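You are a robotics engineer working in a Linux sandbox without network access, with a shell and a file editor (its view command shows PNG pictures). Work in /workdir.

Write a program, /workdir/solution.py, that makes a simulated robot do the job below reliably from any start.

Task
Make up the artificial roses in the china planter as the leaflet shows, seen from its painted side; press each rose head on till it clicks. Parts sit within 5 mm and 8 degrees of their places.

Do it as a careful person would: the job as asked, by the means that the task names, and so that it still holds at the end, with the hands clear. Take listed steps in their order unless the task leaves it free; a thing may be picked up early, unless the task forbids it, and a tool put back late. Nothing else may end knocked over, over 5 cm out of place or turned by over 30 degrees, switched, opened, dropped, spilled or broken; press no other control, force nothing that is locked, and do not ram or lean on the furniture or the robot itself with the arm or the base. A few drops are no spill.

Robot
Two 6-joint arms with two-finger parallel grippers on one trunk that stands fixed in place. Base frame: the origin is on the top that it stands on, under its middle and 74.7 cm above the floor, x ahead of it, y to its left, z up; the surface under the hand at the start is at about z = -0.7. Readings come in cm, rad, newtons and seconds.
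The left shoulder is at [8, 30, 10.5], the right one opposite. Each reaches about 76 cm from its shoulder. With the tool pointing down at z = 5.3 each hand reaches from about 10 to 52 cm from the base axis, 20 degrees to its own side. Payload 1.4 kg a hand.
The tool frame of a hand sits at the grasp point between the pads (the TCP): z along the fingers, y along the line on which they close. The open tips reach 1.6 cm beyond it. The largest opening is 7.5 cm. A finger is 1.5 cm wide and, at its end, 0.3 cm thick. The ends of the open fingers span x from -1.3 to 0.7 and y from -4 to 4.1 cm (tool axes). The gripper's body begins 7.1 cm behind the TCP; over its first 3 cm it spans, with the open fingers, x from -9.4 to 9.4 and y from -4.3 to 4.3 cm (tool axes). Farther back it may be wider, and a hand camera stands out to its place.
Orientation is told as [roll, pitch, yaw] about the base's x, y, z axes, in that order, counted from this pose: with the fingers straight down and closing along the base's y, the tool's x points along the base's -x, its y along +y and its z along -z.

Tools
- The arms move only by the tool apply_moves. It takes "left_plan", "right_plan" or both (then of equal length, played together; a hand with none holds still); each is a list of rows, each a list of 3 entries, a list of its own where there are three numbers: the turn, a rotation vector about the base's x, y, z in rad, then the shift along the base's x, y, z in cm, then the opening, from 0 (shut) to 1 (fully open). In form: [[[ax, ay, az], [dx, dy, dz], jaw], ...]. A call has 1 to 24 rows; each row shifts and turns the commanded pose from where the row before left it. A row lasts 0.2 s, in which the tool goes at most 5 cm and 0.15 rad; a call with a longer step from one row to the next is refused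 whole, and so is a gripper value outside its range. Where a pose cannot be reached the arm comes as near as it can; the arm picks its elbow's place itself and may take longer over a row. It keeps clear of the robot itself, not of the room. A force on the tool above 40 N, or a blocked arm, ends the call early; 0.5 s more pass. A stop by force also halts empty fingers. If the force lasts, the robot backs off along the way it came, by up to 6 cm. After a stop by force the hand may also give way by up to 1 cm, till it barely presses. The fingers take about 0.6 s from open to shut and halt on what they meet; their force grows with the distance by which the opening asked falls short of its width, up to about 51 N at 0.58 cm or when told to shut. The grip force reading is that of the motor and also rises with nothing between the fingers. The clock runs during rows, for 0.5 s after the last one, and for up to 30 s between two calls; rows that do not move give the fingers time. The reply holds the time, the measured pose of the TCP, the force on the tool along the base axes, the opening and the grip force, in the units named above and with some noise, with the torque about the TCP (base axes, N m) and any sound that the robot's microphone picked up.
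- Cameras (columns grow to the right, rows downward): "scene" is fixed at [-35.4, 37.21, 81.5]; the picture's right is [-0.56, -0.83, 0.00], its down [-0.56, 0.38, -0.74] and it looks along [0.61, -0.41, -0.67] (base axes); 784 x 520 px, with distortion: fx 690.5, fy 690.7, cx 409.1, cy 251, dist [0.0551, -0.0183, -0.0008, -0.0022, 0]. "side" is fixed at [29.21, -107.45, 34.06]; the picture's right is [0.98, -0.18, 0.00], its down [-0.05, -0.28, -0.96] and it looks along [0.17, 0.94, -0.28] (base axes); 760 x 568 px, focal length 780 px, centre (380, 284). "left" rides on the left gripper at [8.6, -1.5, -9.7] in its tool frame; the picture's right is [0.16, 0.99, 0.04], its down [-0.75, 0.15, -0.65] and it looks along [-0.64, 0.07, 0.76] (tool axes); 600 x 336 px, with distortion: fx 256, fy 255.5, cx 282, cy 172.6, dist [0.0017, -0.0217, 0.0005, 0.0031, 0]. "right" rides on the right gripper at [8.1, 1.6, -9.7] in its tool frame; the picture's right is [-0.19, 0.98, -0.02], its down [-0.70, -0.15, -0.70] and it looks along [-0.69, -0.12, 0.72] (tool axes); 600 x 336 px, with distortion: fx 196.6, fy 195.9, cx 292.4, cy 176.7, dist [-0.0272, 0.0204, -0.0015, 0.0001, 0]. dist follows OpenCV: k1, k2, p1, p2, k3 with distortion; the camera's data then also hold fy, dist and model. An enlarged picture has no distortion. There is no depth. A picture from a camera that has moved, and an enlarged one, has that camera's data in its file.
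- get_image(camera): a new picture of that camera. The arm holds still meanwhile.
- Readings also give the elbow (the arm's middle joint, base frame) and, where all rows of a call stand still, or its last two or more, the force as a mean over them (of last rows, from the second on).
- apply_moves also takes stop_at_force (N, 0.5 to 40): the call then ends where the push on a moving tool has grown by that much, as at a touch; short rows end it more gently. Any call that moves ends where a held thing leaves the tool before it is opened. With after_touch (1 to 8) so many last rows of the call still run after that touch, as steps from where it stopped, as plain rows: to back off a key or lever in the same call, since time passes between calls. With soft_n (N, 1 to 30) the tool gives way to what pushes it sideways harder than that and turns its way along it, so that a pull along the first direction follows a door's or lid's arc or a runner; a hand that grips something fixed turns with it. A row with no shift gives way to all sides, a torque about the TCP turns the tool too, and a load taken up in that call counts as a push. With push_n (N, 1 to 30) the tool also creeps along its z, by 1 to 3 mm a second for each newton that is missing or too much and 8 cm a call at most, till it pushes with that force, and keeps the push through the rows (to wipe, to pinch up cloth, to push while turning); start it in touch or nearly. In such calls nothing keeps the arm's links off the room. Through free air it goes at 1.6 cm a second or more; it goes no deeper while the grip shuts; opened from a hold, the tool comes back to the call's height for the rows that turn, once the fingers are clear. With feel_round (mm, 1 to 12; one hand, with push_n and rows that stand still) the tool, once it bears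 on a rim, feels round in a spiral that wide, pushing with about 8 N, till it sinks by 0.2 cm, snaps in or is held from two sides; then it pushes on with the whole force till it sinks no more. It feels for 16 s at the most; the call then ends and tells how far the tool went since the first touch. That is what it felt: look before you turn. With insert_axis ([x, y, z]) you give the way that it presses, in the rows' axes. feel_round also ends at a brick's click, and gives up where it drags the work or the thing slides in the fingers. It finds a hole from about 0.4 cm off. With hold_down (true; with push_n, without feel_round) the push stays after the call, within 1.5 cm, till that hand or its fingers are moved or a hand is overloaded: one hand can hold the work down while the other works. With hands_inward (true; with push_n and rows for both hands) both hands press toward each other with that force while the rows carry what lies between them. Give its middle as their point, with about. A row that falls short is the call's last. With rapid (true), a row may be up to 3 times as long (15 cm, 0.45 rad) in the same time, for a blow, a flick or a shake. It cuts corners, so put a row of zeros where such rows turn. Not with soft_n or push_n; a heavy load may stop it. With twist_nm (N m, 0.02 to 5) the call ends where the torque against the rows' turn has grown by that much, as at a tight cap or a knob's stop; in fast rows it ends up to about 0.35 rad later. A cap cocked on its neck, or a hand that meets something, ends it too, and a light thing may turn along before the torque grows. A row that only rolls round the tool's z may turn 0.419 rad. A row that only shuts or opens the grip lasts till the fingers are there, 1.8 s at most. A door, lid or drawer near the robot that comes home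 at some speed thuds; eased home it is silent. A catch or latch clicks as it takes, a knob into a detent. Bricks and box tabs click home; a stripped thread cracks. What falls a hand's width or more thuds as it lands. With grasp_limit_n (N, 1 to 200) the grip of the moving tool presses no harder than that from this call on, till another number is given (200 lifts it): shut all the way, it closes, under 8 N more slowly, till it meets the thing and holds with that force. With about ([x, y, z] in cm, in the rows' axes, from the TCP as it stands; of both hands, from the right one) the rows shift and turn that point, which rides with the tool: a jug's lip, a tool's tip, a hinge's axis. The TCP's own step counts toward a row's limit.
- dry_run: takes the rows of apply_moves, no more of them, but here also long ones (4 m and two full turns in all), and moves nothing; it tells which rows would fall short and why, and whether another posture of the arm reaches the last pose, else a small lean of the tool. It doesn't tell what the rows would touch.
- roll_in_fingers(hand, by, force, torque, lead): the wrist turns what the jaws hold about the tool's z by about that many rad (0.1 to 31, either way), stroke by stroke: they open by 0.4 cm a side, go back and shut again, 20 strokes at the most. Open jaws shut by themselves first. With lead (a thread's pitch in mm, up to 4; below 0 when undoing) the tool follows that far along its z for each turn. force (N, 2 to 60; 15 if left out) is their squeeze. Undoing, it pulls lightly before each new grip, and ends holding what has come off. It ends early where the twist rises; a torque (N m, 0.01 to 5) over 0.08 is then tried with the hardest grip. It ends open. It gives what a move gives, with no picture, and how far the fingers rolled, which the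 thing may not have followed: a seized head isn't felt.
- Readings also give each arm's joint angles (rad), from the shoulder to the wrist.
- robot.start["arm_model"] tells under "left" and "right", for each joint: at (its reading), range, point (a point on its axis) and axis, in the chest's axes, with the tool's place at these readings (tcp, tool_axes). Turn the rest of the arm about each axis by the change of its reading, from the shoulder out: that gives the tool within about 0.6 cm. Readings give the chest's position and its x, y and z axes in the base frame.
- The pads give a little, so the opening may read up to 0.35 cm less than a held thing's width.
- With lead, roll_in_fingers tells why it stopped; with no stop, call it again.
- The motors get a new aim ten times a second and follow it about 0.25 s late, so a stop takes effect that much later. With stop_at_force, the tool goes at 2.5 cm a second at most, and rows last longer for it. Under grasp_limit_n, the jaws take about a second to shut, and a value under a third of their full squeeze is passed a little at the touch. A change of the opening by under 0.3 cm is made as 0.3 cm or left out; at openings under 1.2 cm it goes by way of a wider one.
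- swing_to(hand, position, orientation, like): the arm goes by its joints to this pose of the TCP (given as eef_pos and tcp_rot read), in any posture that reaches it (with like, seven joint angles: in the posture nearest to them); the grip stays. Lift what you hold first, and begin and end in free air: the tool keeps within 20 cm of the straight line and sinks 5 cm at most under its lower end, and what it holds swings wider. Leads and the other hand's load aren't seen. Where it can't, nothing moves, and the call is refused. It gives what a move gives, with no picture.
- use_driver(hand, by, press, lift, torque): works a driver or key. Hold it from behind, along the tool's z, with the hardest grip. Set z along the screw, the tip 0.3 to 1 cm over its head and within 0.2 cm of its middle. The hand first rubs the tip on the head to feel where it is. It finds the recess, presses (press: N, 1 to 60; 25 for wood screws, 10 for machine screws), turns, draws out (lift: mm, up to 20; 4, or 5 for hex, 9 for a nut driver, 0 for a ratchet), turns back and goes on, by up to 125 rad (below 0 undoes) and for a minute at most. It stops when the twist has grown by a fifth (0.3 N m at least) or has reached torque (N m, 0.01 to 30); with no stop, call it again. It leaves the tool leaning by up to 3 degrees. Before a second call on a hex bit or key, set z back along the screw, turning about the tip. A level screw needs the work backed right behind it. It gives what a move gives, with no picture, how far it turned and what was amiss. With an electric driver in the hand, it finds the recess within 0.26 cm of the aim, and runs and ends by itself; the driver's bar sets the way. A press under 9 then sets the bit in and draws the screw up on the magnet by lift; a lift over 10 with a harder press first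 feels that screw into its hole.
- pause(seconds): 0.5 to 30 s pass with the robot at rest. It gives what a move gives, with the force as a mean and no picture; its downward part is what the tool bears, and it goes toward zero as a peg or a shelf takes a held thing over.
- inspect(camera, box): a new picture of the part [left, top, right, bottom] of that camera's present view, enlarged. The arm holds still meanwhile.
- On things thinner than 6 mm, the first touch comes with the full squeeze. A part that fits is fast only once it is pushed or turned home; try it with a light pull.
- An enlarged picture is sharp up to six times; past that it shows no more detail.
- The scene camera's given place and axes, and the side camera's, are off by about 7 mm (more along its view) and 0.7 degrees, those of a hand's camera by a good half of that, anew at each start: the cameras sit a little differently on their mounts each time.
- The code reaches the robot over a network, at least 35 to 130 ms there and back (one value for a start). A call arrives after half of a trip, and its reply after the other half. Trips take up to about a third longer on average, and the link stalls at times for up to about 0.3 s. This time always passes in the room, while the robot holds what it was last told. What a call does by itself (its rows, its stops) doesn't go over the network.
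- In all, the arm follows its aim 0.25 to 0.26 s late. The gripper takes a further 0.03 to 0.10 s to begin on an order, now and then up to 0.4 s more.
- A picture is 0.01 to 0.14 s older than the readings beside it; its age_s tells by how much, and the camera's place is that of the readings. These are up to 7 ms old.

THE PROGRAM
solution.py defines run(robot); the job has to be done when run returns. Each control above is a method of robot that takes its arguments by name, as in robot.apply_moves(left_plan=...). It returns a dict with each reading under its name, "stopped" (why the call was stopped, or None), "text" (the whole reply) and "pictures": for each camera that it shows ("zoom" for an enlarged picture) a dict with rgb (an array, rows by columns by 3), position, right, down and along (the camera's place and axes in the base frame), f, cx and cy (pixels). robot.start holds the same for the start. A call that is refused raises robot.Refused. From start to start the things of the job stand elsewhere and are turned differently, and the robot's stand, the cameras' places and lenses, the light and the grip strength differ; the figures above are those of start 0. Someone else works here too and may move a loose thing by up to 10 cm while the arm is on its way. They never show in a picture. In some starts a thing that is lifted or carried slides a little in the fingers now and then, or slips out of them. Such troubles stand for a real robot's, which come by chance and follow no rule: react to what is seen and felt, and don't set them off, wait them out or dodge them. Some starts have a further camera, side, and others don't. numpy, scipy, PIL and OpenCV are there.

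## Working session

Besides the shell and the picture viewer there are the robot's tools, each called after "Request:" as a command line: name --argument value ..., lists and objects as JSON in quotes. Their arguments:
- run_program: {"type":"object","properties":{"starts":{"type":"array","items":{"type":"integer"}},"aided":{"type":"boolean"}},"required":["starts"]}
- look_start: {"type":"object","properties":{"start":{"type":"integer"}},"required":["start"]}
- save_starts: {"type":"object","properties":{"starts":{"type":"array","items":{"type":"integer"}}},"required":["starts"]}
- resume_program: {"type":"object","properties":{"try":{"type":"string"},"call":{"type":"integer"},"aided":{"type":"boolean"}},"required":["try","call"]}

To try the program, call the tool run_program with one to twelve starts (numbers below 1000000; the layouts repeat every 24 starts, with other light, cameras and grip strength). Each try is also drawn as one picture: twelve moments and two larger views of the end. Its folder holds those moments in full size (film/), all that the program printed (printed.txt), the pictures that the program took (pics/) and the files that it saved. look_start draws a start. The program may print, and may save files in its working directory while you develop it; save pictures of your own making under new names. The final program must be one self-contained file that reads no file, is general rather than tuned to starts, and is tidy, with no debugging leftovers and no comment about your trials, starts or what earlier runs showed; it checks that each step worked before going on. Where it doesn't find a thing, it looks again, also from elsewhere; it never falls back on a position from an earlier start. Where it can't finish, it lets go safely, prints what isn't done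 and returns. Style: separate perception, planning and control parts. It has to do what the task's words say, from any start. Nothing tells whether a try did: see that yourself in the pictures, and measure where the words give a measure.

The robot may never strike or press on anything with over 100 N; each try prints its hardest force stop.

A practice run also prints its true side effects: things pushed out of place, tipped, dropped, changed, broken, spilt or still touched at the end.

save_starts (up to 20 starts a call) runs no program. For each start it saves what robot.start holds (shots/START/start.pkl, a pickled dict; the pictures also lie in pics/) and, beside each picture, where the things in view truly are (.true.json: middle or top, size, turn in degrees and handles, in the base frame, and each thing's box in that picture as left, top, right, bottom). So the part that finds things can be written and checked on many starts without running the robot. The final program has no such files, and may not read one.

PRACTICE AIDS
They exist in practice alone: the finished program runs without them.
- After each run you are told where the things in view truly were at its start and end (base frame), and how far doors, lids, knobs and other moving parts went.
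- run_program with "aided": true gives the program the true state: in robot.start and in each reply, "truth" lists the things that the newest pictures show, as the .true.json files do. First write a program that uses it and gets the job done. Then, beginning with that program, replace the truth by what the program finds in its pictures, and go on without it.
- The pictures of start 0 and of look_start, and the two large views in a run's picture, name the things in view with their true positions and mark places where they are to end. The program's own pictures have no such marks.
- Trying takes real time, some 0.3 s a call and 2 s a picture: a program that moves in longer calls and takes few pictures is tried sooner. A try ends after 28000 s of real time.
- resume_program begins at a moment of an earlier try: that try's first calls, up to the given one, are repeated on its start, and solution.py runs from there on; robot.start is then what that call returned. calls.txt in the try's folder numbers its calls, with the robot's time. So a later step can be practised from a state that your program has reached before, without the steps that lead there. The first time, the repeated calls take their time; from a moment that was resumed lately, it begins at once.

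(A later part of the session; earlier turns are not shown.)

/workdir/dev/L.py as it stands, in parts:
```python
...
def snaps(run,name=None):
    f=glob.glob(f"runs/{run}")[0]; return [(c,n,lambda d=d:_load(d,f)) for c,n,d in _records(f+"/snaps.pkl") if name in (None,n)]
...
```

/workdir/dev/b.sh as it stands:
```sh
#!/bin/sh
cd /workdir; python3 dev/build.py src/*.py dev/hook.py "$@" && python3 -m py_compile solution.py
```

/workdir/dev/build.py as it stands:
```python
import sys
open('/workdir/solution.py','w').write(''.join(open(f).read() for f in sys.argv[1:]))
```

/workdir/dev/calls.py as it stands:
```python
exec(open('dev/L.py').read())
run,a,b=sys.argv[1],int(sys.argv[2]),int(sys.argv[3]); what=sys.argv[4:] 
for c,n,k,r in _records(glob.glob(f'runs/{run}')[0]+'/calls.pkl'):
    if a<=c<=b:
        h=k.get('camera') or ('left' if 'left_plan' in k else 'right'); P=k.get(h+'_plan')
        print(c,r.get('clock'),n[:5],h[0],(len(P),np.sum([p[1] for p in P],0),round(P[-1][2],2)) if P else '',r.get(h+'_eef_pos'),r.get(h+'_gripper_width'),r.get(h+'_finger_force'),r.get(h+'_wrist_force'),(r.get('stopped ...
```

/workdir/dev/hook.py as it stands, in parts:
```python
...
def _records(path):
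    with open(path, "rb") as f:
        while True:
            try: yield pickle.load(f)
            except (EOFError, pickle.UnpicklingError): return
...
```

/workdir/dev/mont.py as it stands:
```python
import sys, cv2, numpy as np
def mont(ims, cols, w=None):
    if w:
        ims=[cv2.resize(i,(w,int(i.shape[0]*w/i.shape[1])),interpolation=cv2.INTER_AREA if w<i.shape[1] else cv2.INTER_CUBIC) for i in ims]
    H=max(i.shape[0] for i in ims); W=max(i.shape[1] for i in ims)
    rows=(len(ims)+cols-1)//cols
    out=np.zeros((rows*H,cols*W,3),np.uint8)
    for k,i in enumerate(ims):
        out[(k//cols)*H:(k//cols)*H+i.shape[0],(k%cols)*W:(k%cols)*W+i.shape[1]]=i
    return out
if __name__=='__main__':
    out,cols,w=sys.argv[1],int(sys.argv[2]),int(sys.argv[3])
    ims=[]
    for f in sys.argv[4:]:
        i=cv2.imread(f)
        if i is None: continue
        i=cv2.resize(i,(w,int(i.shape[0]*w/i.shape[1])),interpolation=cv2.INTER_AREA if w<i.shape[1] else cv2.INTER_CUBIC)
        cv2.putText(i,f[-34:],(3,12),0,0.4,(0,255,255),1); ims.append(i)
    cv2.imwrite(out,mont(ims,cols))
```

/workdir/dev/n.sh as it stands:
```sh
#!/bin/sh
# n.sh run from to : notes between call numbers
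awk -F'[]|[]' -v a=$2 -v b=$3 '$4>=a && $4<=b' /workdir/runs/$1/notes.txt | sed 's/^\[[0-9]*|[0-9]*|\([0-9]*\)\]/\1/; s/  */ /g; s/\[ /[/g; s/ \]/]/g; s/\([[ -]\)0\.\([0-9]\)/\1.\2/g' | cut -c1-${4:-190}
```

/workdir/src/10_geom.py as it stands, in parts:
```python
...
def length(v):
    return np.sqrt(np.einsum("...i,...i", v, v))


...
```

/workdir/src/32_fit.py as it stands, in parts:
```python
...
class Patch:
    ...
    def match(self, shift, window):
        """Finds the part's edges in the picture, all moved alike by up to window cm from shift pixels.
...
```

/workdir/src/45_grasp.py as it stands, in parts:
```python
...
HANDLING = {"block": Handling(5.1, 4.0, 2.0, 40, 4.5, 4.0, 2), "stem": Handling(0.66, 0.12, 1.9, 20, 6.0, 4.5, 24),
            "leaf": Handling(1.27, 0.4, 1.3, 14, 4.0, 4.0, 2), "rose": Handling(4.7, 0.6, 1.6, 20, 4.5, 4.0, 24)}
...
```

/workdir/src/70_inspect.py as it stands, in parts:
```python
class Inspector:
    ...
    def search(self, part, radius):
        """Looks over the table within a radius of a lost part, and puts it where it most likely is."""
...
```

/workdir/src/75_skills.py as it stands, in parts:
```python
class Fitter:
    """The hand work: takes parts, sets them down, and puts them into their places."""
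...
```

Request:
run_program --starts '[2,9,4,8,3,6,7,10,19,22]' --aided true

```text
start 2: the program ran to its end; ended at 1329 s after 910 calls; force stops 0; side effects: none; picture: runs/030_start2/film.png
truly, at the start (base frame, cm): china planter middle [36.4, -1.9, 2.6], turned -97.0 degrees; stem block middle [20.1, -16.9, 2.7], turned -118.0 degrees; short flower stem middle [43.2, 9.7, 5.9], turned -90.0 degrees; medium flower stem middle [43.2, 21.5, 7.5], turned -90.0 degrees; leaf pair middle [48.6, 8.9, 0.7], turned -15.0 degrees; long flower stem middle [42.9, 25.4, 9.1], turned -90.0 degrees; leaf pair middle [18.4, 14.2, 0.7], turned -142.0 degrees; medium flower stem middle [43.2, 13.6, 7.5], turned -90.0 degrees; leaf pair middle [26.0, 36.9, 0.7], turned -82.0 degrees; short flower stem middle [43.2, 17.5, 5.9], turned -90.0 degrees; blue rose head middle [39.5, -49.5, 2.4], turned -38.0 degrees; yellow rose head middle [15.3, -36.6, 1.5], turned -121.0 degrees; white rose head middle [44.7, -28.2, 1.5], turned -9.0 degrees; red rose head middle [34.7, -35.7, 2.4], turned -149.0 degrees; pink rose head middle [46.7, -59.8, 1.5], turned -97.0 degrees; rose planter leaflet middle [64.1, -8.9, 13.6], turned -91.0 degrees
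truly, at the end (base frame, cm): china planter middle [36.4, -1.9, 2.6], turned -97.0 degrees; stem block middle [36.5, -1.8, 3.7], turned -97.0 degrees; short flower stem middle [35.3, -11.1, 6.3], turned -52.0 degrees; medium flower stem middle [37.2, 2.8, 7.9], turned -112.0 degrees; leaf pair middle [36.7, -2.1, 13.8], turned -100.0 degrees; long flower stem middle [36.6, -1.9, 9.5], turned -126.0 degrees; leaf pair middle [35.9, -6.5, 10.6], turned 81.0 degrees; medium flower stem middle [35.9, -6.5, 7.9], turned -82.0 degrees; leaf pair middle [37.1, 2.9, 10.6], turned -99.0 degrees; short flower stem middle [37.7, 7.5, 6.3], turned -113.0 degrees; blue rose head middle [37.7, 7.5, 12.5], turned 45.0 degrees; yellow rose head middle [37.2, 2.8, 15.7], turned -114.0 degrees; white rose head middle [36.8, -2.2, 18.9], turned 45.0 degrees; red rose head middle [35.9, -6.7, 15.7], turned -68.0 degrees; pink rose head middle [35.3, -11.1, 12.5], turned 3.0 degrees

start 9: the program ran to its end; ended at 1221 s after 845 calls; force stops 0; side effects: none; picture: runs/030_start9/film.png
truly, at the start (base frame, cm): china planter middle [48.2, 18.9, 2.3], turned -89.0 degrees; stem block middle [31.2, 24.0, 2.5], turned 79.0 degrees; short flower stem middle [50.7, 55.2, 6.0], turned -96.0 degrees; medium flower stem middle [49.7, 46.7, 7.7], turned -96.0 degrees; leaf pair middle [41.6, 64.2, 0.3], turned -73.0 degrees; long flower stem middle [50.8, 59.4, 9.4], turned -96.0 degrees; leaf pair middle [14.4, 41.2, 0.3], turned -133.0 degrees; medium flower stem middle [50.2, 50.9, 7.7], turned -96.0 degrees; leaf pair middle [35.3, 46.4, 1.3], turned -92.0 degrees; short flower stem middle [49.2, 42.5, 6.0], turned -96.0 degrees; blue rose head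 middle [49.6, -8.0, 1.2], turned 128.0 degrees; pink rose head middle [39.5, -3.3, 2.2], turned -100.0 degrees; red rose head middle [35.7, -29.4, 1.2], turned -8.0 degrees; yellow rose head middle [41.1, -16.3, 2.2], turned 134.0 degrees; white rose head middle [25.2, -3.0, 1.2], turned -59.0 degrees
truly, at the end (base frame, cm): china planter middle [48.2, 18.9, 2.3], turned -89.0 degrees; stem block middle [48.3, 18.8, 3.5], turned -89.0 degrees; short flower stem middle [48.5, 8.7, 6.4], turned -117.0 degrees; medium flower stem middle [48.2, 23.9, 8.1], turned -163.0 degrees; leaf pair middle [48.3, 13.7, 11.0], turned -89.0 degrees; long flower stem middle [48.4, 18.9, 9.8], turned -147.0 degrees; leaf pair middle [48.5, 18.8, 14.5], turned 93.0 degrees; medium flower stem middle [48.3, 13.7, 8.1], turned -119.0 degrees; leaf pair middle [48.2, 23.9, 11.0], turned -88.0 degrees; short flower stem middle [48.1, 28.9, 6.4], turned -104.0 degrees; blue rose head middle [48.1, 28.9, 13.1], turned 151.0 degrees; pink rose head middle [48.2, 23.9, 16.5], turned -95.0 degrees; red rose head middle [48.6, 18.8, 20.0], turned 73.0 degrees; yellow rose head middle [48.3, 13.7, 16.5], turned 135.0 degrees; white rose head middle [48.5, 8.7, 13.1], turned -41.0 degrees

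start 4: the program ran to its end; ended at 1572 s after 1065 calls; force stops 0; side effects: none; picture: runs/030_start4/film.png
truly, at the start (base frame, cm): china planter middle [30.8, 10.6, 2.0], turned -79.0 degrees; stem block middle [21.6, 4.6, 2.2], turned 95.0 degrees; short flower stem middle [31.7, 30.6, 5.5], turned -78.0 degrees; medium flower stem middle [29.1, 42.5, 7.1], turned -78.0 degrees; leaf pair middle [-1.1, 8.7, 0.1], turned -66.0 degrees; long flower stem middle [28.0, 46.4, 8.7], turned -78.0 degrees; leaf pair middle [15.3, 53.8, 0.1], turned 152.0 degrees; medium flower stem middle [30.8, 34.6, 7.1], turned -78.0 degrees; leaf pair middle [21.0, 41.6, 0.1], turned 122.0 degrees; short flower stem middle [30.0, 38.5, 5.5], turned -78.0 degrees; yellow rose head middle [43.1, -2.5, 0.9], turned -171.0 degrees; blue rose head middle [20.9, -34.2, 0.9], turned 159.0 degrees; red rose head middle [40.1, 18.4, 0.9], turned 102.0 degrees; white rose head middle [18.2, -23.1, 0.9], turned -131.0 degrees; pink rose head middle [37.4, -16.2, 1.9], turned -169.0 degrees
truly, at the end (base frame, cm): china planter middle [30.8, 10.6, 2.0], turned -79.0 degrees; stem block middle [30.7, 10.7, 3.2], turned 101.0 degrees; short flower stem middle [32.6, 1.2, 5.9], turned -141.0 degrees; medium flower stem middle [29.9, 15.3, 7.5], turned 67.0 degrees; leaf pair middle [31.0, 10.8, 13.6], turned -80.0 degrees; long flower stem middle [30.9, 10.8, 9.1], turned -94.0 degrees; leaf pair middle [29.9, 15.3, 10.3], turned 105.0 degrees; medium flower stem middle [31.6, 5.9, 7.5], turned -155.0 degrees; leaf pair middle [31.6, 5.9, 10.3], turned -79.0 degrees; short flower stem middle [29.0, 20.1, 5.9], turned -114.0 degrees; yellow rose head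 middle [29.0, 20.1, 12.2], turned 111.0 degrees; blue rose head middle [29.9, 15.3, 15.5], turned 169.0 degrees; red rose head middle [31.1, 10.9, 18.8], turned -52.0 degrees; white rose head middle [31.6, 5.9, 15.5], turned -79.0 degrees; pink rose head middle [32.6, 1.2, 12.2], turned -175.0 degrees

start 8: the program ran to its end; ended at 1536 s after 879 calls; force stops 0; side effects: none; picture: runs/030_start8/film.png
truly, at the start (base frame, cm): china planter middle [29.3, 5.0, 1.8], turned -118.0 degrees; stem block middle [23.8, 22.6, 2.0], turned 59.0 degrees; short flower stem middle [53.3, 29.7, 5.1], turned -121.0 degrees; medium flower stem middle [49.3, 23.1, 6.7], turned -121.0 degrees; leaf pair middle [36.6, 25.2, 0.0], turned 177.0 degrees; long flower stem middle [57.1, 36.5, 8.3], turned -121.0 degrees; leaf pair middle [69.6, 32.9, 0.0], turned 169.0 degrees; medium flower stem middle [55.4, 33.0, 6.7], turned -121.0 degrees; leaf pair middle [27.1, 48.2, 0.0], turned 177.0 degrees; short flower stem middle [51.3, 26.4, 5.1], turned -121.0 degrees; yellow rose head middle [18.7, -21.2, 1.7], turned 91.0 degrees; red rose head middle [44.6, 5.9, 0.7], turned -32.0 degrees; white rose head middle [35.2, -7.5, 0.7], turned 11.0 degrees; pink rose head middle [41.9, -24.5, 0.7], turned 113.0 degrees; blue rose head middle [-0.5, -10.9, 0.7], turned 116.0 degrees; rose planter leaflet middle [59.8, -2.0, 13.1], turned -123.0 degrees
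truly, at the end (base frame, cm): china planter middle [29.3, 5.0, 1.8], turned -118.0 degrees; stem block middle [29.3, 5.1, 2.9], turned 62.0 degrees; short flower stem middle [24.9, -3.1, 5.5], turned -145.0 degrees; medium flower stem middle [31.4, 9.1, 7.1], turned -141.0 degrees; leaf pair middle [31.4, 9.1, 9.8], turned -118.0 degrees; long flower stem middle [29.3, 5.1, 8.6], turned -149.0 degrees; leaf pair middle [69.6, 32.9, 0.0], turned 169.0 degrees; medium flower stem middle [27.1, 0.9, 7.1], turned 129.0 degrees; leaf pair middle [34.2, -6.8, 0.1], turned -5.0 degrees; short flower stem middle [33.6, 13.3, 5.5], turned -165.0 degrees; yellow rose head middle [18.7, -21.2, 1.7], turned 91.0 degrees; red rose head middle [44.8, 9.1, 0.7], turned -136.0 degrees; white rose head middle [37.4, -8.1, 0.7], turned 17.0 degrees; pink rose head middle [41.9, -24.5, 0.7], turned 113.0 degrees; blue rose head middle [-0.5, -10.9, 0.7], turned 116.0 degrees
The roses are not made up: no hand can get at the leaf
Not done: the leaf is not in its place
Not done: the leaf is not in its place
Not done: the yellow rose is not in its place
Not done: the blue rose is not in its place
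Not done: the red rose is not in its place
Not done: the pink rose is not in its place
Not done: the white rose is not in its place

start 3: the program ran to its end; ended at 1287 s after 934 calls; force stops 0; side effects: none; picture: runs/030_start3/film.png
truly, at the start (base frame, cm): china planter middle [40.7, -20.7, 2.5], turned -82.0 degrees; stem block middle [26.8, -23.5, 2.7], turned 82.0 degrees; short flower stem middle [37.9, 15.5, 6.3], turned -77.0 degrees; medium flower stem middle [39.8, 6.7, 8.1], turned -77.0 degrees; leaf pair middle [18.9, -6.4, 0.4], turned -80.0 degrees; long flower stem middle [36.6, 19.8, 9.9], turned -77.0 degrees; leaf pair middle [21.5, 25.2, 0.4], turned -69.0 degrees; medium flower stem middle [40.8, 2.4, 8.1], turned -77.0 degrees; leaf pair middle [49.7, -10.3, 0.4], turned -153.0 degrees; short flower stem middle [38.8, 11.1, 6.3], turned -77.0 degrees; blue rose head middle [48.3, -40.1, 2.3], turned -7.0 degrees; pink rose head middle [23.3, -41.8, 1.2], turned -22.0 degrees; red rose head middle [31.0, -66.0, 1.2], turned 122.0 degrees; yellow rose head middle [65.9, -42.6, 1.2], turned 86.0 degrees; white rose head middle [27.1, -53.4, 1.2], turned 47.0 degrees
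truly, at the end (base frame, cm): china planter middle [40.7, -20.7, 2.5], turned -82.0 degrees; stem block middle [40.7, -20.7, 3.7], turned 98.0 degrees; short flower stem middle [39.3, -10.1, 6.7], turned -97.0 degrees; medium flower stem middle [40.0, -15.4, 8.5], turned -99.0 degrees; leaf pair middle [40.0, -15.4, 11.7], turned -82.0 degrees; long flower stem middle [40.6, -20.8, 10.3], turned -126.0 degrees; leaf pair middle [41.5, -25.9, 11.7], turned -80.0 degrees; medium flower stem middle [41.5, -26.0, 8.5], turned -97.0 degrees; leaf pair middle [40.6, -20.8, 15.3], turned -81.0 degrees; short flower stem middle [42.3, -31.1, 6.7], turned -97.0 degrees; blue rose head middle [39.3, -10.1, 13.8], turned 11.0 degrees; pink rose head middle [40.0, -15.4, 17.4], turned 44.0 degrees; red rose head middle [40.6, -20.8, 21.1], turned -139.0 degrees; yellow rose head middle [41.5, -26.0, 17.4], turned 110.0 degrees; white rose head middle [42.3, -31.1, 13.8], turned 83.0 degrees

start 6: the program ran to its end; ended at 1288 s after 870 calls; force stops 0; side effects: none; picture: runs/030_start6/film.png
truly, at the start (base frame, cm): china planter middle [39.4, 4.2, 2.1], turned -109.0 degrees; stem block middle [23.0, 4.7, 2.3], turned -130.0 degrees; short flower stem middle [47.2, 38.2, 5.9], turned -94.0 degrees; medium flower stem middle [46.2, 25.0, 7.7], turned -94.0 degrees; leaf pair middle [20.6, 29.6, 0.0], turned 81.0 degrees; long flower stem middle [47.2, 42.7, 9.4], turned -94.0 degrees; leaf pair middle [17.4, 39.9, 0.0], turned -99.0 degrees; medium flower stem middle [46.8, 33.8, 7.7], turned -94.0 degrees; leaf pair middle [32.9, 55.1, 0.0], turned 65.0 degrees; short flower stem middle [46.5, 29.4, 5.9], turned -94.0 degrees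; blue rose head middle [48.0, -14.7, 0.9], turned 160.0 degrees; yellow rose head middle [47.8, -5.3, 0.9], turned -48.0 degrees; white rose head middle [21.9, -16.2, 0.9], turned -134.0 degrees; red rose head middle [30.7, -30.2, 1.9], turned 96.0 degrees; pink rose head middle [30.7, -36.9, 1.9], turned 130.0 degrees; rose planter leaflet middle [66.8, 3.3, 11.8], turned -89.0 degrees
truly, at the end (base frame, cm): china planter middle [39.4, 4.2, 2.1], turned -109.0 degrees; stem block middle [39.3, 4.2, 3.3], turned -109.0 degrees; short flower stem middle [35.9, -5.8, 6.3], turned -123.0 degrees; medium flower stem middle [41.0, 9.3, 8.1], turned -118.0 degrees; leaf pair middle [37.4, -0.7, 11.2], turned 69.0 degrees; long flower stem middle [39.4, 4.0, 9.9], turned -152.0 degrees; leaf pair middle [39.6, 3.8, 14.7], turned -109.0 degrees; medium flower stem middle [37.5, -0.8, 8.1], turned -124.0 degrees; leaf pair middle [40.9, 9.4, 11.2], turned 66.0 degrees; short flower stem middle [42.8, 14.0, 6.3], turned -124.0 degrees; blue rose head middle [42.8, 14.0, 13.3], turned -140.0 degrees; yellow rose head middle [40.9, 9.6, 16.9], turned 173.0 degrees; white rose head middle [39.6, 3.6, 20.4], turned -125.0 degrees; red rose head middle [37.3, -0.7, 16.9], turned 163.0 degrees; pink rose head middle [35.9, -5.8, 13.3], turned -115.0 degrees

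start 7: the program ran to its end; ended at 826 s after 554 calls; force stops 0; side effects: fl leaves1 is still touched; picture: runs/030_start7/film.png
truly, at the start (base frame, cm): china planter middle [39.2, 7.6, 2.7], turned -71.0 degrees; stem block middle [20.3, 23.4, 2.9], turned 87.0 degrees; short flower stem middle [40.6, 36.4, 6.2], turned -90.0 degrees; medium flower stem middle [40.6, 23.8, 7.8], turned -90.0 degrees; leaf pair middle [55.6, 42.2, 0.8], turned 152.0 degrees; long flower stem middle [40.3, 40.4, 9.5], turned -90.0 degrees; leaf pair middle [29.9, 49.7, 0.8], turned -36.0 degrees; medium flower stem middle [40.6, 32.3, 7.8], turned -90.0 degrees; leaf pair middle [53.3, 30.3, 0.8], turned -104.0 degrees; short flower stem middle [40.6, 28.2, 6.2], turned -90.0 degrees; blue rose head middle [17.4, -21.1, 1.6], turned 87.0 degrees; yellow rose head middle [43.8, -21.5, 1.6], turned -128.0 degrees; white rose head middle [33.1, -46.3, 1.6], turned -34.0 degrees; red rose head middle [47.9, -37.0, 1.6], turned 173.0 degrees; pink rose head middle [17.3, -28.3, 1.6], turned -20.0 degrees; rose planter leaflet middle [60.7, 2.7, 12.8], turned -82.0 degrees
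truly, at the end (base frame, cm): china planter middle [39.3, 7.5, 2.7], turned -71.0 degrees; stem block middle [39.4, 7.4, 3.9], turned 109.0 degrees; short flower stem middle [42.4, -1.8, 6.6], turned -147.0 degrees; medium flower stem middle [37.8, 11.9, 8.2], turned -146.0 degrees; leaf pair middle [41.5, 2.2, 20.1], turned 101.0 degrees; long flower stem middle [39.4, 7.6, 9.9], turned -116.0 degrees; leaf pair middle [37.8, 12.0, 11.1], turned -68.0 degrees; medium flower stem middle [40.9, 2.9, 8.2], turned -56.0 degrees; leaf pair middle [53.3, 30.3, 0.8], turned -104.0 degrees; short flower stem middle [36.2, 16.6, 6.6], turned -147.0 degrees; blue rose head middle [17.4, -21.1, 1.6], turned 87.0 degrees; yellow rose head middle [43.8, -21.5, 1.6], turned -128.0 degrees; white rose head middle [33.1, -46.3, 1.6], turned -34.0 degrees; red rose head middle [47.9, -37.0, 1.6], turned 173.0 degrees; pink rose head middle [17.3, -28.3, 1.6], turned -20.0 degrees; rose planter leaflet middle [60.7, 2.7, 12.8], turned -82.0 degrees
The roses are not made up: the leaf cannot be placed as it is held
While clearing away: the leaf cannot be placed as it is held
While clearing away: the leaf cannot be placed as it is held
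Not done: the leaf is not in its place
Not done: the leaf is not in its place
Not done: the blue rose is not in its place
Not done: the pink rose is not in its place
Not done: the yellow rose is not in its place
Not done: the red rose is not in its place
Not done: the white rose is not in its place

start 10: the program ran to its end; ended at 1163 s after 839 calls; force stops 0; side effects: none; picture: runs/030_start10/film.png
truly, at the start (base frame, cm): china planter middle [43.8, -1.7, 2.9], turned 84.0 degrees; stem block middle [16.8, -11.4, 3.1], turned 90.0 degrees; short flower stem middle [43.2, 30.4, 6.7], turned -95.0 degrees; medium flower stem middle [42.5, 21.7, 8.4], turned -95.0 degrees; leaf pair middle [49.2, 20.4, 0.9], turned -27.0 degrees; long flower stem middle [43.3, 34.8, 10.2], turned -95.0 degrees; leaf pair middle [31.3, 35.2, 1.9], turned 78.0 degrees; medium flower stem middle [42.9, 26.0, 8.4], turned -95.0 degrees; leaf pair middle [30.3, 3.8, 0.9], turned -90.0 degrees; short flower stem middle [42.2, 17.3, 6.7], turned -95.0 degrees; blue rose head middle [39.5, -47.6, 1.7], turned -32.0 degrees; pink rose head middle [31.9, -33.1, 2.8], turned -162.0 degrees; red rose head middle [27.5, -39.5, 2.8], turned 31.0 degrees; yellow rose head middle [29.9, -3.7, 1.7], turned -20.0 degrees; white rose head middle [46.0, -35.1, 1.7], turned -61.0 degrees; rose planter leaflet middle [62.9, -4.6, 12.9], turned -92.0 degrees
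truly, at the end (base frame, cm): china planter middle [43.8, -1.7, 2.9], turned 84.0 degrees; stem block middle [43.7, -1.6, 4.2], turned 84.0 degrees; short flower stem middle [44.8, 8.7, 7.1], turned -118.0 degrees; medium flower stem middle [43.1, -6.7, 8.9], turned -111.0 degrees; leaf pair middle [43.6, -1.9, 15.5], turned -94.0 degrees; long flower stem middle [43.6, -1.8, 10.6], turned -120.0 degrees; leaf pair middle [44.3, 3.5, 11.9], turned 86.0 degrees; medium flower stem middle [44.3, 3.5, 8.9], turned -132.0 degrees; leaf pair middle [43.0, -6.6, 11.9], turned -94.0 degrees; short flower stem middle [42.8, -12.0, 7.1], turned -94.0 degrees; blue rose head middle [42.8, -12.0, 14.0], turned 15.0 degrees; pink rose head middle [42.9, -6.5, 17.6], turned -136.0 degrees; red rose head middle [43.6, -2.0, 21.1], turned 118.0 degrees; yellow rose head middle [44.3, 3.5, 17.6], turned -58.0 degrees; white rose head middle [44.8, 8.7, 14.0], turned 24.0 degrees

start 19: the program ran to its end; ended at 1314 s after 892 calls; force stops 0; side effects: none; picture: runs/030_start19/film.png
truly, at the start (base frame, cm): china planter middle [41.3, 12.8, 2.0], turned -88.0 degrees; stem block middle [9.6, -2.3, 2.2], turned 76.0 degrees; short flower stem middle [47.8, 43.9, 5.4], turned -97.0 degrees; medium flower stem middle [46.8, 35.9, 7.1], turned -97.0 degrees; leaf pair middle [28.1, 50.7, 0.1], turned -31.0 degrees; long flower stem middle [48.8, 47.3, 8.7], turned -112.0 degrees; leaf pair middle [23.9, 36.8, 0.1], turned -14.0 degrees; medium flower stem middle [47.3, 39.9, 7.1], turned -97.0 degrees; leaf pair middle [29.3, 25.1, 0.1], turned 158.0 degrees; short flower stem middle [46.3, 31.9, 5.4], turned -97.0 degrees; blue rose head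 middle [25.5, -39.0, 0.9], turned -14.0 degrees; pink rose head middle [45.1, -10.6, 0.9], turned -76.0 degrees; white rose head middle [54.7, -12.3, 0.9], turned 167.0 degrees; yellow rose head middle [46.9, -29.4, 0.9], turned -45.0 degrees; red rose head middle [37.8, -19.3, 1.8], turned -62.0 degrees
truly, at the end (base frame, cm): china planter middle [41.3, 12.8, 2.0], turned -88.0 degrees; stem block middle [41.3, 12.8, 3.1], turned 92.0 degrees; short flower stem middle [41.5, 3.2, 5.8], turned -121.0 degrees; medium flower stem middle [41.1, 17.5, 7.4], turned -103.0 degrees; leaf pair middle [41.1, 17.5, 10.3], turned -88.0 degrees; long flower stem middle [41.2, 12.8, 9.1], turned -177.0 degrees; leaf pair middle [41.3, 12.7, 13.5], turned -86.0 degrees; medium flower stem middle [41.4, 8.0, 7.4], turned -104.0 degrees; leaf pair middle [41.4, 8.0, 10.3], turned 90.0 degrees; short flower stem middle [41.0, 22.4, 5.8], turned -133.0 degrees; blue rose head middle [41.0, 22.4, 12.2], turned 138.0 degrees; pink rose head middle [41.1, 17.5, 15.5], turned -92.0 degrees; white rose head middle [41.2, 12.7, 18.7], turned -156.0 degrees; yellow rose head middle [41.4, 8.0, 15.5], turned 18.0 degrees; red rose head middle [41.5, 3.2, 12.2], turned -32.0 degrees

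start 22: the program ran to its end; ended at 1266 s after 842 calls; force stops 0; side effects: none; picture: runs/030_start22/film.png
truly, at the start (base frame, cm): china planter middle [44.0, -17.6, 2.1], turned -69.0 degrees; stem block middle [28.8, -24.6, 2.3], turned -84.0 degrees; short flower stem middle [40.2, 1.3, 5.8], turned -76.0 degrees; medium flower stem middle [37.0, 13.6, 7.5], turned -76.0 degrees; leaf pair middle [10.6, -13.0, 0.1], turned -54.0 degrees; long flower stem middle [35.7, 17.7, 9.2], turned -76.0 degrees; leaf pair middle [41.4, 25.2, 0.1], turned 45.0 degrees; medium flower stem middle [38.1, 9.5, 7.5], turned -76.0 degrees; leaf pair middle [15.9, -1.5, 0.1], turned 114.0 degrees; short flower stem middle [39.2, 5.4, 5.8], turned -76.0 degrees; blue rose head middle [59.4, -41.0, 1.0], turned 12.0 degrees; pink rose head middle [67.8, -42.0, 1.0], turned 151.0 degrees; red rose head middle [49.9, -53.3, 2.0], turned -169.0 degrees; white rose head middle [38.8, -38.8, 1.0], turned -143.0 degrees; yellow rose head middle [27.7, -43.4, 1.0], turned -104.0 degrees
truly, at the end (base frame, cm): china planter middle [44.0, -17.6, 2.1], turned -69.0 degrees; stem block middle [43.9, -17.5, 3.3], turned -69.0 degrees; short flower stem middle [47.6, -27.1, 6.2], turned -97.0 degrees; medium flower stem middle [42.0, -12.8, 7.9], turned -70.0 degrees; leaf pair middle [45.7, -22.3, 10.9], turned -69.0 degrees; long flower stem middle [44.1, -17.6, 9.6], turned -99.0 degrees; leaf pair middle [44.2, -17.7, 14.3], turned -66.0 degrees; medium flower stem middle [45.8, -22.3, 7.9], turned -99.0 degrees; leaf pair middle [41.9, -12.7, 10.9], turned 109.0 degrees; short flower stem middle [40.4, -8.0, 6.2], turned -83.0 degrees;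 blue rose head middle [40.4, -8.0, 12.9], turned 48.0 degrees; pink rose head middle [41.8, -12.7, 16.4], turned 131.0 degrees; red rose head middle [44.4, -17.8, 19.8], turned -129.0 degrees; white rose head middle [45.8, -22.3, 16.4], turned -107.0 degrees; yellow rose head middle [47.6, -27.1, 12.9], turned -37.0 degrees
```

```bash
cd /workdir && cat > dev/sum.py <<'EOF'
import sys,glob,re,collections
for run in sorted(glob.glob('/workdir/runs/'+sys.argv[1]+'_start*')):
    L=open(run+'/notes.txt').read().split('\n'); c=lambda l:re.match(r'\[\d+\|\d+\|(\d+)',l)[1]
    T=collections.OrderedDict()
    for l in L:
        m=re.search(r'(TROUBLE |skipped |!! apply_moves )(.*)',l)
        if m and 'None snap' not in l: T.setdefault(m[2].replace('the ','').replace('None ','')[:60],[]).append(c(l))
    miss=collections.Counter(); kind=''
    for l in L:
        m=re.search(r'\] take (?:\w+ )?(stem|leaf|rose|block)',l)
        if m: kind=m[1]; miss['takes']+=1
        if 'MISS' in l: miss[kind]+=1
    print(run.split('_')[-1],dict(miss),L[-2][:40]); [print('    ',k,','.join(v[:6])) for k,v in T.items()]
EOF
python3 dev/sum.py 030; python3 dev/events.py '030*' | cut -c1-130 | head -30
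```

```text
start10 {'takes': 15, 'rose': 4} [1368|62|839] END 682 MB
start19 {'takes': 16, 'leaf': 3, 'rose': 1} [1437|72|892] END 1392 MB
start2 {'takes': 15, 'leaf': 1, 'rose': 2} [1495|70|910] END 1238 MB
     stopped in row 18 (right hand): held thing left tool; comman 659
     yellow rose slipped out of fingers 659
start22 {'takes': 15, 'stem': 1, 'leaf': 4, 'rose': 1} [1485|98|842] END 1136 MB
     no free way for left arm 159
start3 {'takes': 15, 'stem': 2, 'leaf': 9, 'rose': 1} [1519|67|934] END 773 MB
     leaf did not find medium stem 642
start4 {'takes': 17, 'leaf': 2, 'rose': 1} [1666|83|1065] END 1347 MB
     no free way for left arm 542,909
     leaf stuck on long stem 562
     planter was not found 746
start6 {'takes': 17, 'leaf': 2} [1464|72|870] END 1130 MB
start7 {'takes': 8, 'stem': 1, 'leaf': 3} [873|53|554] END 635 MB
     leaf stuck on medium stem 512
     a straight move of left arm is out of reach 551
     leaf cannot be placed as it is held 553,553,553,553,553,553
start8 {'takes': 12, 'stem': 2, 'leaf': 1} [1517|153|879] END 1088 MB
     no free way for left arm 186
     fingers missed red rose 273
     leaf stuck on medium stem 559
     stopped in row 1 (left hand): held thing left tool; commande 640
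     leaf slipped out of fingers 640,712
     thud 718
     no hand can get at leaf 752,780,812,842,850,878
start9 {'takes': 15, 'leaf': 5, 'rose': 1} [1436|63|845] END 1258 MB
030_start19 128 218.6 stem block [9.6, -2.3, 2.2] 76.0 0 -> [16.7, -5.6, 2.2] 78.0 0 hand 12 12
030_start2 659 968.6 stopped in row 18 (right hand): the held thing left the tool; the commanded pose is now th None
030_start2 659 968.6 yellow rose head [15.3, -36.6, 5.5] -121.0 0 -> [45.1, -16.6, 1.5] 108.0 46 hand 1 17
030_start8 175 307.1 red rose head [44.6, 5.9, 0.7] -32.0 0 -> [39.3, 8.8, 1.3] -120.0 90 hand 15 7
030_start8 640 1015.5 stopped in row 1 (left hand): the held thing left the tool; the commanded pose is now the  None
030_start8 640 1015.5 leaf pair [27.0, 1.0, 15.3] 62.0 2 -> [15.2, 2.9, 2.4] 45.0 155 hand 2 2
030_start8 641 1016.9 leaf pair [15.2, 2.9, 2.4] 45.0 155 -> [13.7, 5.3, 0.0] 52.0 180 hand 18 18
030_start8 718 1169.6  thud
030_start8 718 1169.6 leaf pair [30.8, -5.0, 33.7] -13.0 99 -> [34.0, -6.7, 0.1] -6.0 56 hand 2 5
030_start8 718 1169.6 white rose head [35.2, -7.5, 0.7] 11.0 0 -> [37.4, -8.1, 0.7] 18.0 44 hand 32 32
030_start9 74 None brass contact rail [27.7, -84.4, 1.1] -96.0 0 -> [23.3, -83.9, 1.1] -96.0 0 hand 44 44
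```

```bash
cd /workdir && dev/n.sh 030_start7 478 553 170 | grep -v "place\|enter" | head -48; python3 dev/calls.py 030_start7 506 515 leaf | cut -c1-140
```

```text
482 check leaf offset .05 high -.11 twist .01 True
482 take leaf -2.66 left tilt .7 [-.58 0. 1.91] [55.21 42.03 .35] None
486 confirm [-.18 .09 .21]
491 grip [-.1 -.03 -.06] .99 [.1 0. -.3]
493 carry -1.52 [-.81 .39 1.46 .94 -.62 -1.03]
498 joint 1 [.79 .87 .85 .85] [.42, .92] rel [.28 .34 2.9] tilt [-.03 .04] [-.01 -.01] twist .0 sd [.04 .1 .03] slip [-.06 -.08 .06] cross .88
503 joint 0 [.78 .81 .85 .86] [.54, .88] rel [-0. .06 .36] tilt [.01 -.02] [-.01 -.01] twist -.0 sd [.03 .07 .02] slip [-.02 .02 .02] cross .87
509 sink 1.34 1.1 .38 [1.2 .1 4.2]
512 sink 2.31 1.83 .86 [3.8 -1.6 4.1]
512 TROUBLE the leaf stuck on the medium stem
515 carry -1.11 [-.83 .42 1.41 1. -.65 -1.03]
519 joint 1 [.55 .06 .84 .89] [.1, .83] rel [.77 1.52 3.79] tilt [-.02 -.21] [-0. -.02] twist .03 sd [.19 .13 .09] slip [-.39 .81 .17] cross .91
521 joint 1 [.31 .29 .27 .84 .89 .87] [.07, .73] rel [.35 1.27 3.87] tilt [.03 -.09] [-0. -.02] twist .04 sd [.09 .11 .05] slip [-.11 .73 -.28] cross .91
523 joint 2 [.63 .77 .83 .83 .84 .89 .89 .86] [.46, .7] rel [-.34 .39 2.66] tilt [.46 .12] [-0. -.03] twist -.16 sd [.02 .06 .02] slip [1.34 .13 -.01] cross .91
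529 joint 0 [.85 .87 .83 .93] [.55, .96] rel [-.05 -.17 .18] tilt [.02 -.05] [-0. -.03] twist -.03 sd [.02 .04 .03] slip [.11 -.08 -.12] cross .8
533 joint 0 [.88 .89 .83 .89] [.52, .9] rel [-.03 -.01 .37] tilt [.03 -.06] [-0. -.03] twist -.07 sd [.02 .04 .03] slip [.01 -.01 -.04] cross .81
535 MISS .21 .05 [-.8 1.8 -.6]
540 joint 0 [.85 .89 .76 .89] [.52, .79] rel [.17 -.26 .57] tilt [-0. -.03] [-0. -.03] twist -.04 sd [.03 .04 .03] slip [-.01 -.01 .01] cross .75
545 joint 0 [.88 .92 .77 .89] [.46, .79] rel [.01 -.06 .53] tilt [0. -.03] [-.01 -.02] twist -.07 sd [.03 .04 .03] slip [-.01 .01 .03] cross .76
550 MISS .02 .17 [1.2 -3.5 1.6]
551 TROUBLE a straight move of the left arm is out of reach
553 carry -inf [-.61 .81 1.67 1.95 .08 3.09]
553 carry -inf [-1.02 .71 1.19 1.52 -1.27 -1.89]
553 carry -inf [.24 .3 2.47 1.36 1.05 2.57]
553 carry -inf [-1.02 .71 1.19 1.52 -1.27 -1.89]
553 carry -inf [-1.38 .5 2.18 1.61 -.77 -2.86]
553 carry -inf [-1.02 .71 1.19 1.52 -1.27 -1.89]
553 carry -inf [-.17 .67 1.94 1.79 .57 2.92]
553 carry -inf [-1.74 -.68 3. .75 -1.27 -1.54]
506 767.9 apply l (2, array([-0.33, -0.54, -0.6 ]), 0.0) [40.29, 2.85, 16.9] 0.81 25.0 [-1.2, 1.8, -1.0]   [([40.4, 3.1, 15.1], 93.0, 34), (
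507 768.7 apply l (1, array([-0.07, -0.02, -0.58]), 0.0) [40.4, 2.85, 16.33] 0.81 25.1 [0.9, -0.3, 2.4]   [([40.5, 3.1, 14.5], 93.0, 34), ([
508 769.6 apply l (1, array([-0.15, -0.1 , -0.18]), 0.0) [40.44, 2.88, 16.23] 0.81 25.7 [3.5, -2.0, 3.0]   [([40.6, 3.1, 14.4], 93.0, 33), (
509 770.4 apply l (1, array([-0.14, -0.11, -0.17]), 0.0) [40.5, 2.88, 16.14] 0.81 25.2 [1.2, 0.1, 4.2]   [([40.6, 3.1, 14.4], 93.0, 33), ([3
510 771.5 apply l (2, array([-0.13,  0.03, -0.85]), 0.0) [40.96, 2.75, 15.59] 0.81 25.6 [3.0, -0.7, 2.8]   [([41.2, 3.1, 13.8], 94.0, 31), (
511 772.3 apply l (1, array([-0.28,  0.13, -0.29]), 0.0) [41.0, 2.72, 15.41] 0.81 25.5 [4.7, -1.4, 3.0]   [([41.3, 3.0, 13.6], 94.0, 31), ([
512 773.1 apply l (1, array([-0.2 ,  0.23, -0.16]), 0.0) [40.96, 2.76, 15.4] 0.81 25.1 [3.8, -1.6, 4.1]   [([41.3, 3.0, 13.6], 93.0, 30), ([
513 775.2 apply l (7, array([1.86, 0.3 , 3.05]), 0.0) [41.05, 3.16, 17.32] 0.81 25.0 [-1.8, 2.0, -1.4]   [([41.2, 3.2, 15.6], 93.0, 30), ([3
514 776.8 apply l (5, array([-0.05, -0.05,  1.71]), 0.0) [41.01, 3.05, 18.94] 0.81 25.3 [-0.9, 2.5, -2.2]   [([41.2, 3.2, 17.2], 93.0, 30), 
515 778.7 apply l (6, array([0.02, 0.04, 1.78]), 0.0) [41.0, 3.0, 20.8] 0.81 25.5 [-1.1, 1.8, -0.9]   [([41.1, 3.1, 19.0], 93.0, 30), ([37.8
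```

```bash
cd /workdir && cat dev/calls.py; python3 dev/calls.py 030_start7 491 507 leaf | cut -c1-125;  dev/n.sh 030_start7 503 509 170; R=2.5 python3 dev/show.py 030_start7:503,523
```

```text
exec(open('dev/L.py').read())
run,a,b=sys.argv[1],int(sys.argv[2]),int(sys.argv[3]); what=sys.argv[4:] 
for c,n,k,r in _records(glob.glob(f'runs/{run}')[0]+'/calls.pkl'):
    if a<=c<=b:
        h=k.get('camera') or ('left' if 'left_plan' in k else 'right'); P=k.get(h+'_plan')
        print(c,r.get('clock'),n[:5],h[0],(len(P),np.sum([p[1] for p in P],0),round(P[-1][2],2)) if P else '',r.get(h+'_eef_pos'),r.get(h+'_gripper_width'),r.get(h+'_finger_force'),r.get(h+'_wrist_force'),(r.get('stopped') or '')[:60],r.get('heard') or '',[(t['centre'],t['yaw'],t['tilt']) for t in r.get('truth') or [] if any(w in t['name'] for w in what)] or '')
491 745.4 apply l (5, array([0., 0., 0.]), 0.0) [55.43, 41.93, 1.57] 0.99 8.9 [0.1, 0.0, -0.3]   [([55.5, 42.2, 0.8], 152.0, 
492 747.2 apply l (6, array([ 0.22, -0.23,  3.63]), 0.0) [55.34, 41.86, 2.9] 0.99 8.9 [0.3, 0.2, -0.9]   [([55.4, 42.2, 2.0],
493 749.1 apply l (6, array([-0.03,  0.01,  2.02]), 0.0) [55.37, 41.77, 5.05] 0.99 9.2 [1.4, 0.5, -0.3]   [([55.4, 42.2, 4.2]
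494 754.5 apply l (24, array([-12.95, -32.12,  23.98]), 0.0) [42.71, 10.05, 30.21] 0.99 9.3 [0.5, 1.2, -0.3]   [([43.3, 10.3,
495 756.6 apply l (7, array([ -2.25,  -6.9 , -10.54]), 0.0) [40.45, 3.17, 20.12] 0.99 9.3 [0.3, 1.6, -0.5]   [([41.1, 3.4, 19
496 None inspe l  None None None None   [([41.1, 3.4, 19.3], 109.0, 2), ([37.7, 12.2, 11.1], -71.0, 0), ([53.3, 30.3, 0.8], -
497 761.0 apply r (18, array([ 30.14,  26.63, -11.72]), 0.0) [45.87, -19.94, 22.86] 0.0 39.2 [0.0, -0.3, 0.1]   [([41.1, 3.4,
498 None inspe r  None None None None   [([41.1, 3.4, 19.3], 109.0, 2), ([37.7, 12.2, 11.1], -71.0, 0), ([53.3, 30.3, 0.8], -
499 762.9 apply l (5, array([-0.27,  0.1 , -1.93]), 0.0) [40.15, 3.02, 18.54] 0.99 8.6 [0.1, 0.5, 0.8]   [([40.8, 3.3, 17.8],
500 763.8 apply l (1, array([ 0.2 , -0.34, -0.32]), 0.0) [40.2, 2.88, 17.93] 0.99 9.0 [-2.2, 3.3, -1.4]   [([40.8, 3.2, 17.2]
501 764.6 apply l (1, array([ 0.02, -0.1 , -0.4 ]), 0.0) [40.21, 2.77, 17.62] 0.99 9.0 [-1.7, 2.5, 0.6]   [([40.8, 3.1, 16.8]
502 None inspe l  None None None None   [([40.8, 3.1, 16.8], 108.0, 2), ([37.7, 12.2, 11.1], -71.0, 0), ([53.3, 30.3, 0.8], -
503 None inspe r  None None None None   [([40.8, 3.1, 16.8], 108.0, 2), ([37.7, 12.2, 11.1], -71.0, 0), ([53.3, 30.3, 0.8], -
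504 765.8 apply l (1, array([0.05, 0.01, 0.04]), 0.0) [40.21, 2.76, 17.63] 0.99 8.5 [-0.5, 0.9, 1.4]   [([40.8, 3.1, 16.8], 1
505 766.9 apply l (1, array([ 0.14,  0.44, -0.27]), 0.0) [40.48, 3.06, 17.05] 0.9 29.1 [-0.8, 1.5, -1.1]   [([40.4, 3.1, 15.3
506 767.9 apply l (2, array([-0.33, -0.54, -0.6 ]), 0.0) [40.29, 2.85, 16.9] 0.81 25.0 [-1.2, 1.8, -1.0]   [([40.4, 3.1, 15.1
507 768.7 apply l (1, array([-0.07, -0.02, -0.58]), 0.0) [40.4, 2.85, 16.33] 0.81 25.1 [0.9, -0.3, 2.4]   [([40.5, 3.1, 14.5]
503 joint 0 [.78 .81 .85 .86] [.54, .88] rel [-0. .06 .36] tilt [.01 -.02] [-.01 -.01] twist -.0 sd [.03 .07 .02] slip [-.02 .02 .02] cross .87
504 enter [0. .03] -.34
505 enter [.16 .21] .23
509 sink 1.34 1.1 .38 [1.2 .1 4.2]
  joint 0 [0.78 0.81 0.85 0.86] [0.54, 0.88] rel [-0.    0.06  0.36] tilt [ 0.01 -0.02] [-0.01 -0.01] twist -0.0 sd [0.03 0.07 0.02] slip [-0.02  0.02  0.02] cross 0.87
  joint 2 [0.9  0.83 0.83 0.81 0.84 0.89 0.89 0.88] [0.46, 0.69] rel [-0.34  0.3   2.68] tilt [0.46 0.17] [-0.   -0.03] twist -0.24 sd [0.02 0.06 0.02] slip [ 1.35  0.06 -0.01] cross 0.91
```

View /tmp/m.png

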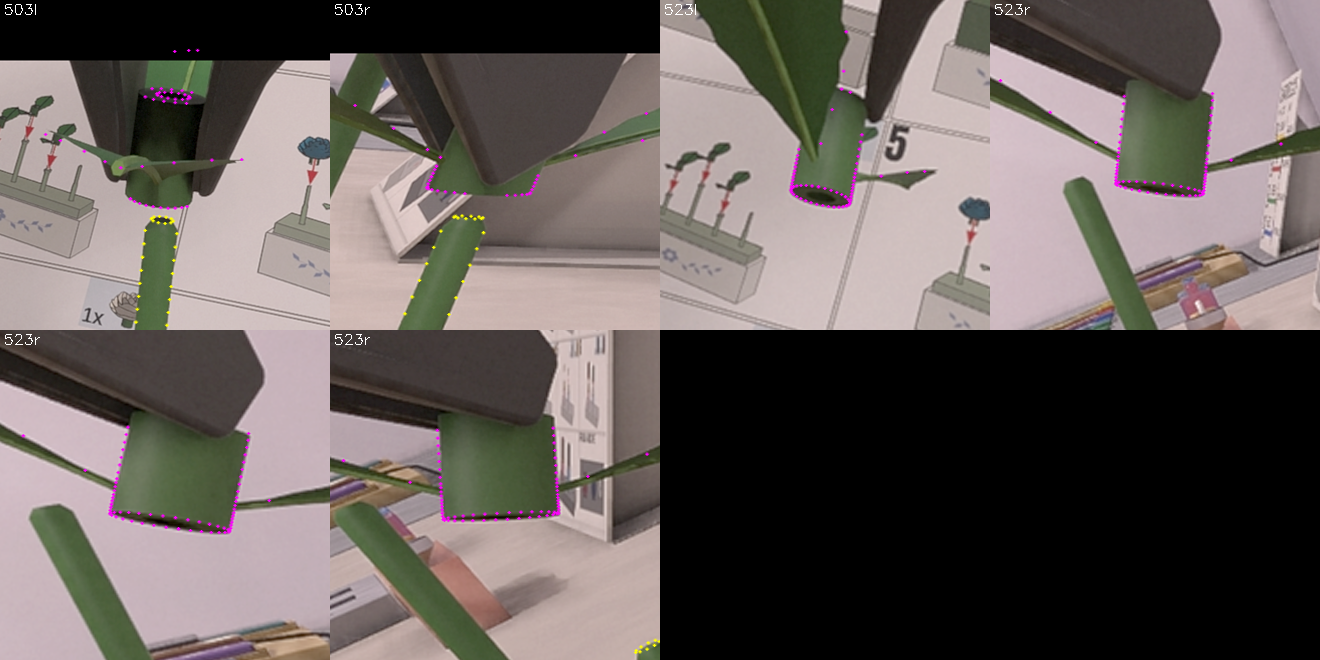

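```bash
cd /workdir && cat > dev/leafgrip.py <<'EOF'
exec(open('dev/L.py').read())
import re
for run in sorted(glob.glob('runs/'+sys.argv[1]+'_start*')):
    R={c:(k,r) for c,n,k,r in _records(run+'/calls.pkl') if n=='apply_moves'}
    for l in open(run+'/notes.txt'):
        m=re.match(r'\[\d+\|\d+\|(\d+)\] take leaf \S+ (\w+) tilt (\S+).*None',l)
        if not m: continue
        h=m[2]; out=[]; on=False; last=None; pt=None
        for c in range(int(m[1]),int(m[1])+200):
            if c not in R: continue
            k,r=R[c]
            if 'grasp_limit_n' in k: on=True
            if not on or h+'_plan' not in k: continue
            if k[h+'_plan'][-1][2]>0: break
            w,f=r[h+'_gripper_width'],r[h+'_finger_force']; T=r.get('truth') or []
            L=min([t for t in T if t['name']=='leaf pair'] or [None],key=lambda t:t and length(np.array(t['centre'])-r[h+'_eef_pos']))
            St=L and min([t for t in T if 'flower' in t['name']] or [None],key=lambda t:t and length((np.array(t['centre'])-L['centre'])[:2]))
            if last is None or abs(w-last)>.04 or (L and pt is not None and abs(L['tilt']-pt)>4):
                out.append(f"{c}:{w}/{f:.0f}"+(f" t{L['tilt']} z{L['centre'][2]-.93-St['centre'][2]-St['size'][2]/2:.1f}" if St and last else '')); last=w
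            pt=L and L['tilt']
        print(run[9:],h[0],m[3],' | '.join(out[:7]))
EOF
python3 dev/leafgrip.py 030
```

```text
start10 r 0.6 448:1.0/9 | 466:1.12/17 t1 z-1.7 | 467:1.18/20 t1 z-2.8
start10 l 0.6 486:1.04/9 | 500:1.12/15 t2 z-0.6 | 501:1.22/20 t2 z-0.5
start10 l 0.7 548:1.02/9 | 568:1.2/20 t1 z-2.1
start19 l 0.6 463:0.9/11 | 490:1.1/22 t2 z0.7
start19 r 0.7 528:0.92/10 | 554:1.1/20 t1 z-0.6
start19 l 0.5 578:0.91/11 | 595:1.0/17 t1 z-0.4 | 596:1.1/22 t1 z-0.9
start2 l 0.5 440:0.87/12 | 457:0.92/16 t1 z-0.3 | 458:1.06/23 t1 z-0.7
start2 r 0.6 480:0.87/12 | 484:0.87/12 t21 z14.7 | 485:0.87/12 t1 z3.0 | 509:0.99/18 t0 z-0.2 | 510:1.08/23 t0 z-1.3
start2 r 0.6 537:0.87/12 | 540:0.87/12 t5 z4.6 | 556:1.01/20 t1 z-1.6 | 557:1.06/22 t1 z-2.5
start22 r 0.5 442:0.92/19 | 455:1.04/28 t1 z-0.1 | 456:1.21/18 t1 z-0.6
start22 r 0.4 479:0.88/24 | 522:1.01/32 t1 z-0.2 | 523:1.22/14 t1 z-0.4
start22 r 0.5 573:0.88/24 | 601:1.17/18 t2 z-0.5 | 602:1.21/13 t2 z-0.6
start3 r 0.5 514:0.94/21 | 539:1.09/30 t0 z-0.2 | 540:1.25/18 t0 z-0.6
start3 r 0.6 565:0.91/24 | 664:1.17/18 t3 z-0.5 | 665:1.22/18 t3 z-0.6
start3 r 0.5 691:0.96/16 | 699:1.14/26 t1 z-0.1 | 700:1.25/18 t0 z0.1
start4 l 0.5 430:0.96/10 | 450:1.05/16 t4 z-1.5 | 451:1.14/20 t4 z-2.4
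start4 r 0.6 500:0.9/13 | 515:1.02/19 t2 z-0.2 | 516:1.11/24 t2 z-0.4
start4 l 0.7 540:0.96/11 | 544:0.96/10 t19 z0.3 | 545:0.96/11 t1 z2.1 | 558:0.99/11 t24 z-0.3 | 559:1.05/16 t23 z-0.5 | 560:1.11/19 t22 z-0.6
start4 r 0.6 760:0.87/13 | 795:0.96/18 t1 z-0.5 | 796:1.08/25 t2 z-1.2
start6 l 0.5 440:1.06/9 | 443:0.92/25 t1 z2.5 | 456:1.04/32 t1 z-0.1 | 457:1.25/16 t1 z-0.5
start6 l 0.6 502:1.03/11 | 519:1.27/15 t2 z-0.6
start6 l 0.5 548:1.03/8 | 588:1.22/17 t1 z-3.0
start7 l 0.5 444:0.93/10 | 469:1.05/15 t1 z-0.6 | 470:1.12/20 t1 z-1.4
start7 l 0.7 491:0.99/9 | 494:0.99/9 t19 z9.8 | 495:0.99/9 t2 z2.8 | 505:0.9/29 t34 z-1.2 | 506:0.81/25 t34 z-1.4 | 524:0.81/25 t2 z0.9
start8 l 0.4 529:0.86/17 | 555:0.84/17 t8 z-0.3 | 556:1.01/26 t8 z-0.6 | 557:1.07/30 t7 z-1.0
start8 l 0.4 624:0.88/13 | 627:0.88/12 t38 z15.7 | 628:0.88/13 t2 z3.0 | 640:0.0/0 t0 z-5.3
start8 l 0.6 711:1.43/14
start9 l 0.6 440:1.03/8 | 441:0.86/24 t1 z-10.1 | 499:1.03/32 t1 z-0.3 | 500:1.17/17 t1 z-0.7
start9 l 0.6 523:0.88/21 | 526:0.88/20 t28 z22.6 | 527:0.86/20 t1 z2.7 | 537:1.04/29 t1 z-0.3 | 538:1.15/17 t0 z-0.7
start9 l 0.5 562:0.97/9 | 587:1.1/16 t1 z-0.6 | 588:1.19/22 t1 z-1.8
```

```bash
cd /workdir && grep "take leaf" runs/030_start7/notes.txt runs/030_start3/notes.txt | cut -c1-90; cat > exp/r.py <<'EOF'
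RESUME = ("030_start7", 433, 9)
_take = Fitter.take
_F = [4, 6, 3, 5, 5, 5, 5, 5, 5]
def take(s, part, grasp):
    HANDLING["leaf"].force = _F.pop(0); return _take(s, part, grasp)
Fitter.take = take
EOF
python3 - <<'EOF'
exec(open('/workdir/dev/L.py').read())
print([c for c,n,g in snaps('030_start7','take_step')])
EOF
sed -n 430,436p runs/030_start7/calls.txt | cut -c1-100
```

```text
runs/030_start7/notes.txt:[674|48|434] take leaf -1.19 left tilt 0.5 [-0.42  0.09  2.01] [
runs/030_start7/notes.txt:[737|50|482] take leaf -2.66 left tilt 0.7 [-0.58  0.    1.91] [
runs/030_start3/notes.txt:[785|55|503] take leaf -1.77 right tilt 0.5 [-0.42 -0.09  2.13] 
runs/030_start3/notes.txt:[857|57|554] take leaf -1.61 right tilt 0.6 [-0.47 -0.2   2.08] 
runs/030_start3/notes.txt:[1041|61|680] take leaf -2.37 right tilt 0.5 [0.42 0.09 2.13] [ 
[190, 225, 265, 302, 348, 395, 434, 482]
430 661.2 s apply_moves
431 663.0 s apply_moves
432 664.9 s apply_moves
433 665.0 s inspect
434 665.1 s inspect
435 669.4 s apply_moves
436 674.5 s apply_moves
```

```bash
cd /workdir && sed -i 's/433, 9/434, 9/' exp/r.py && dev/b.sh exp/r.py
```

```text
(no output)
```

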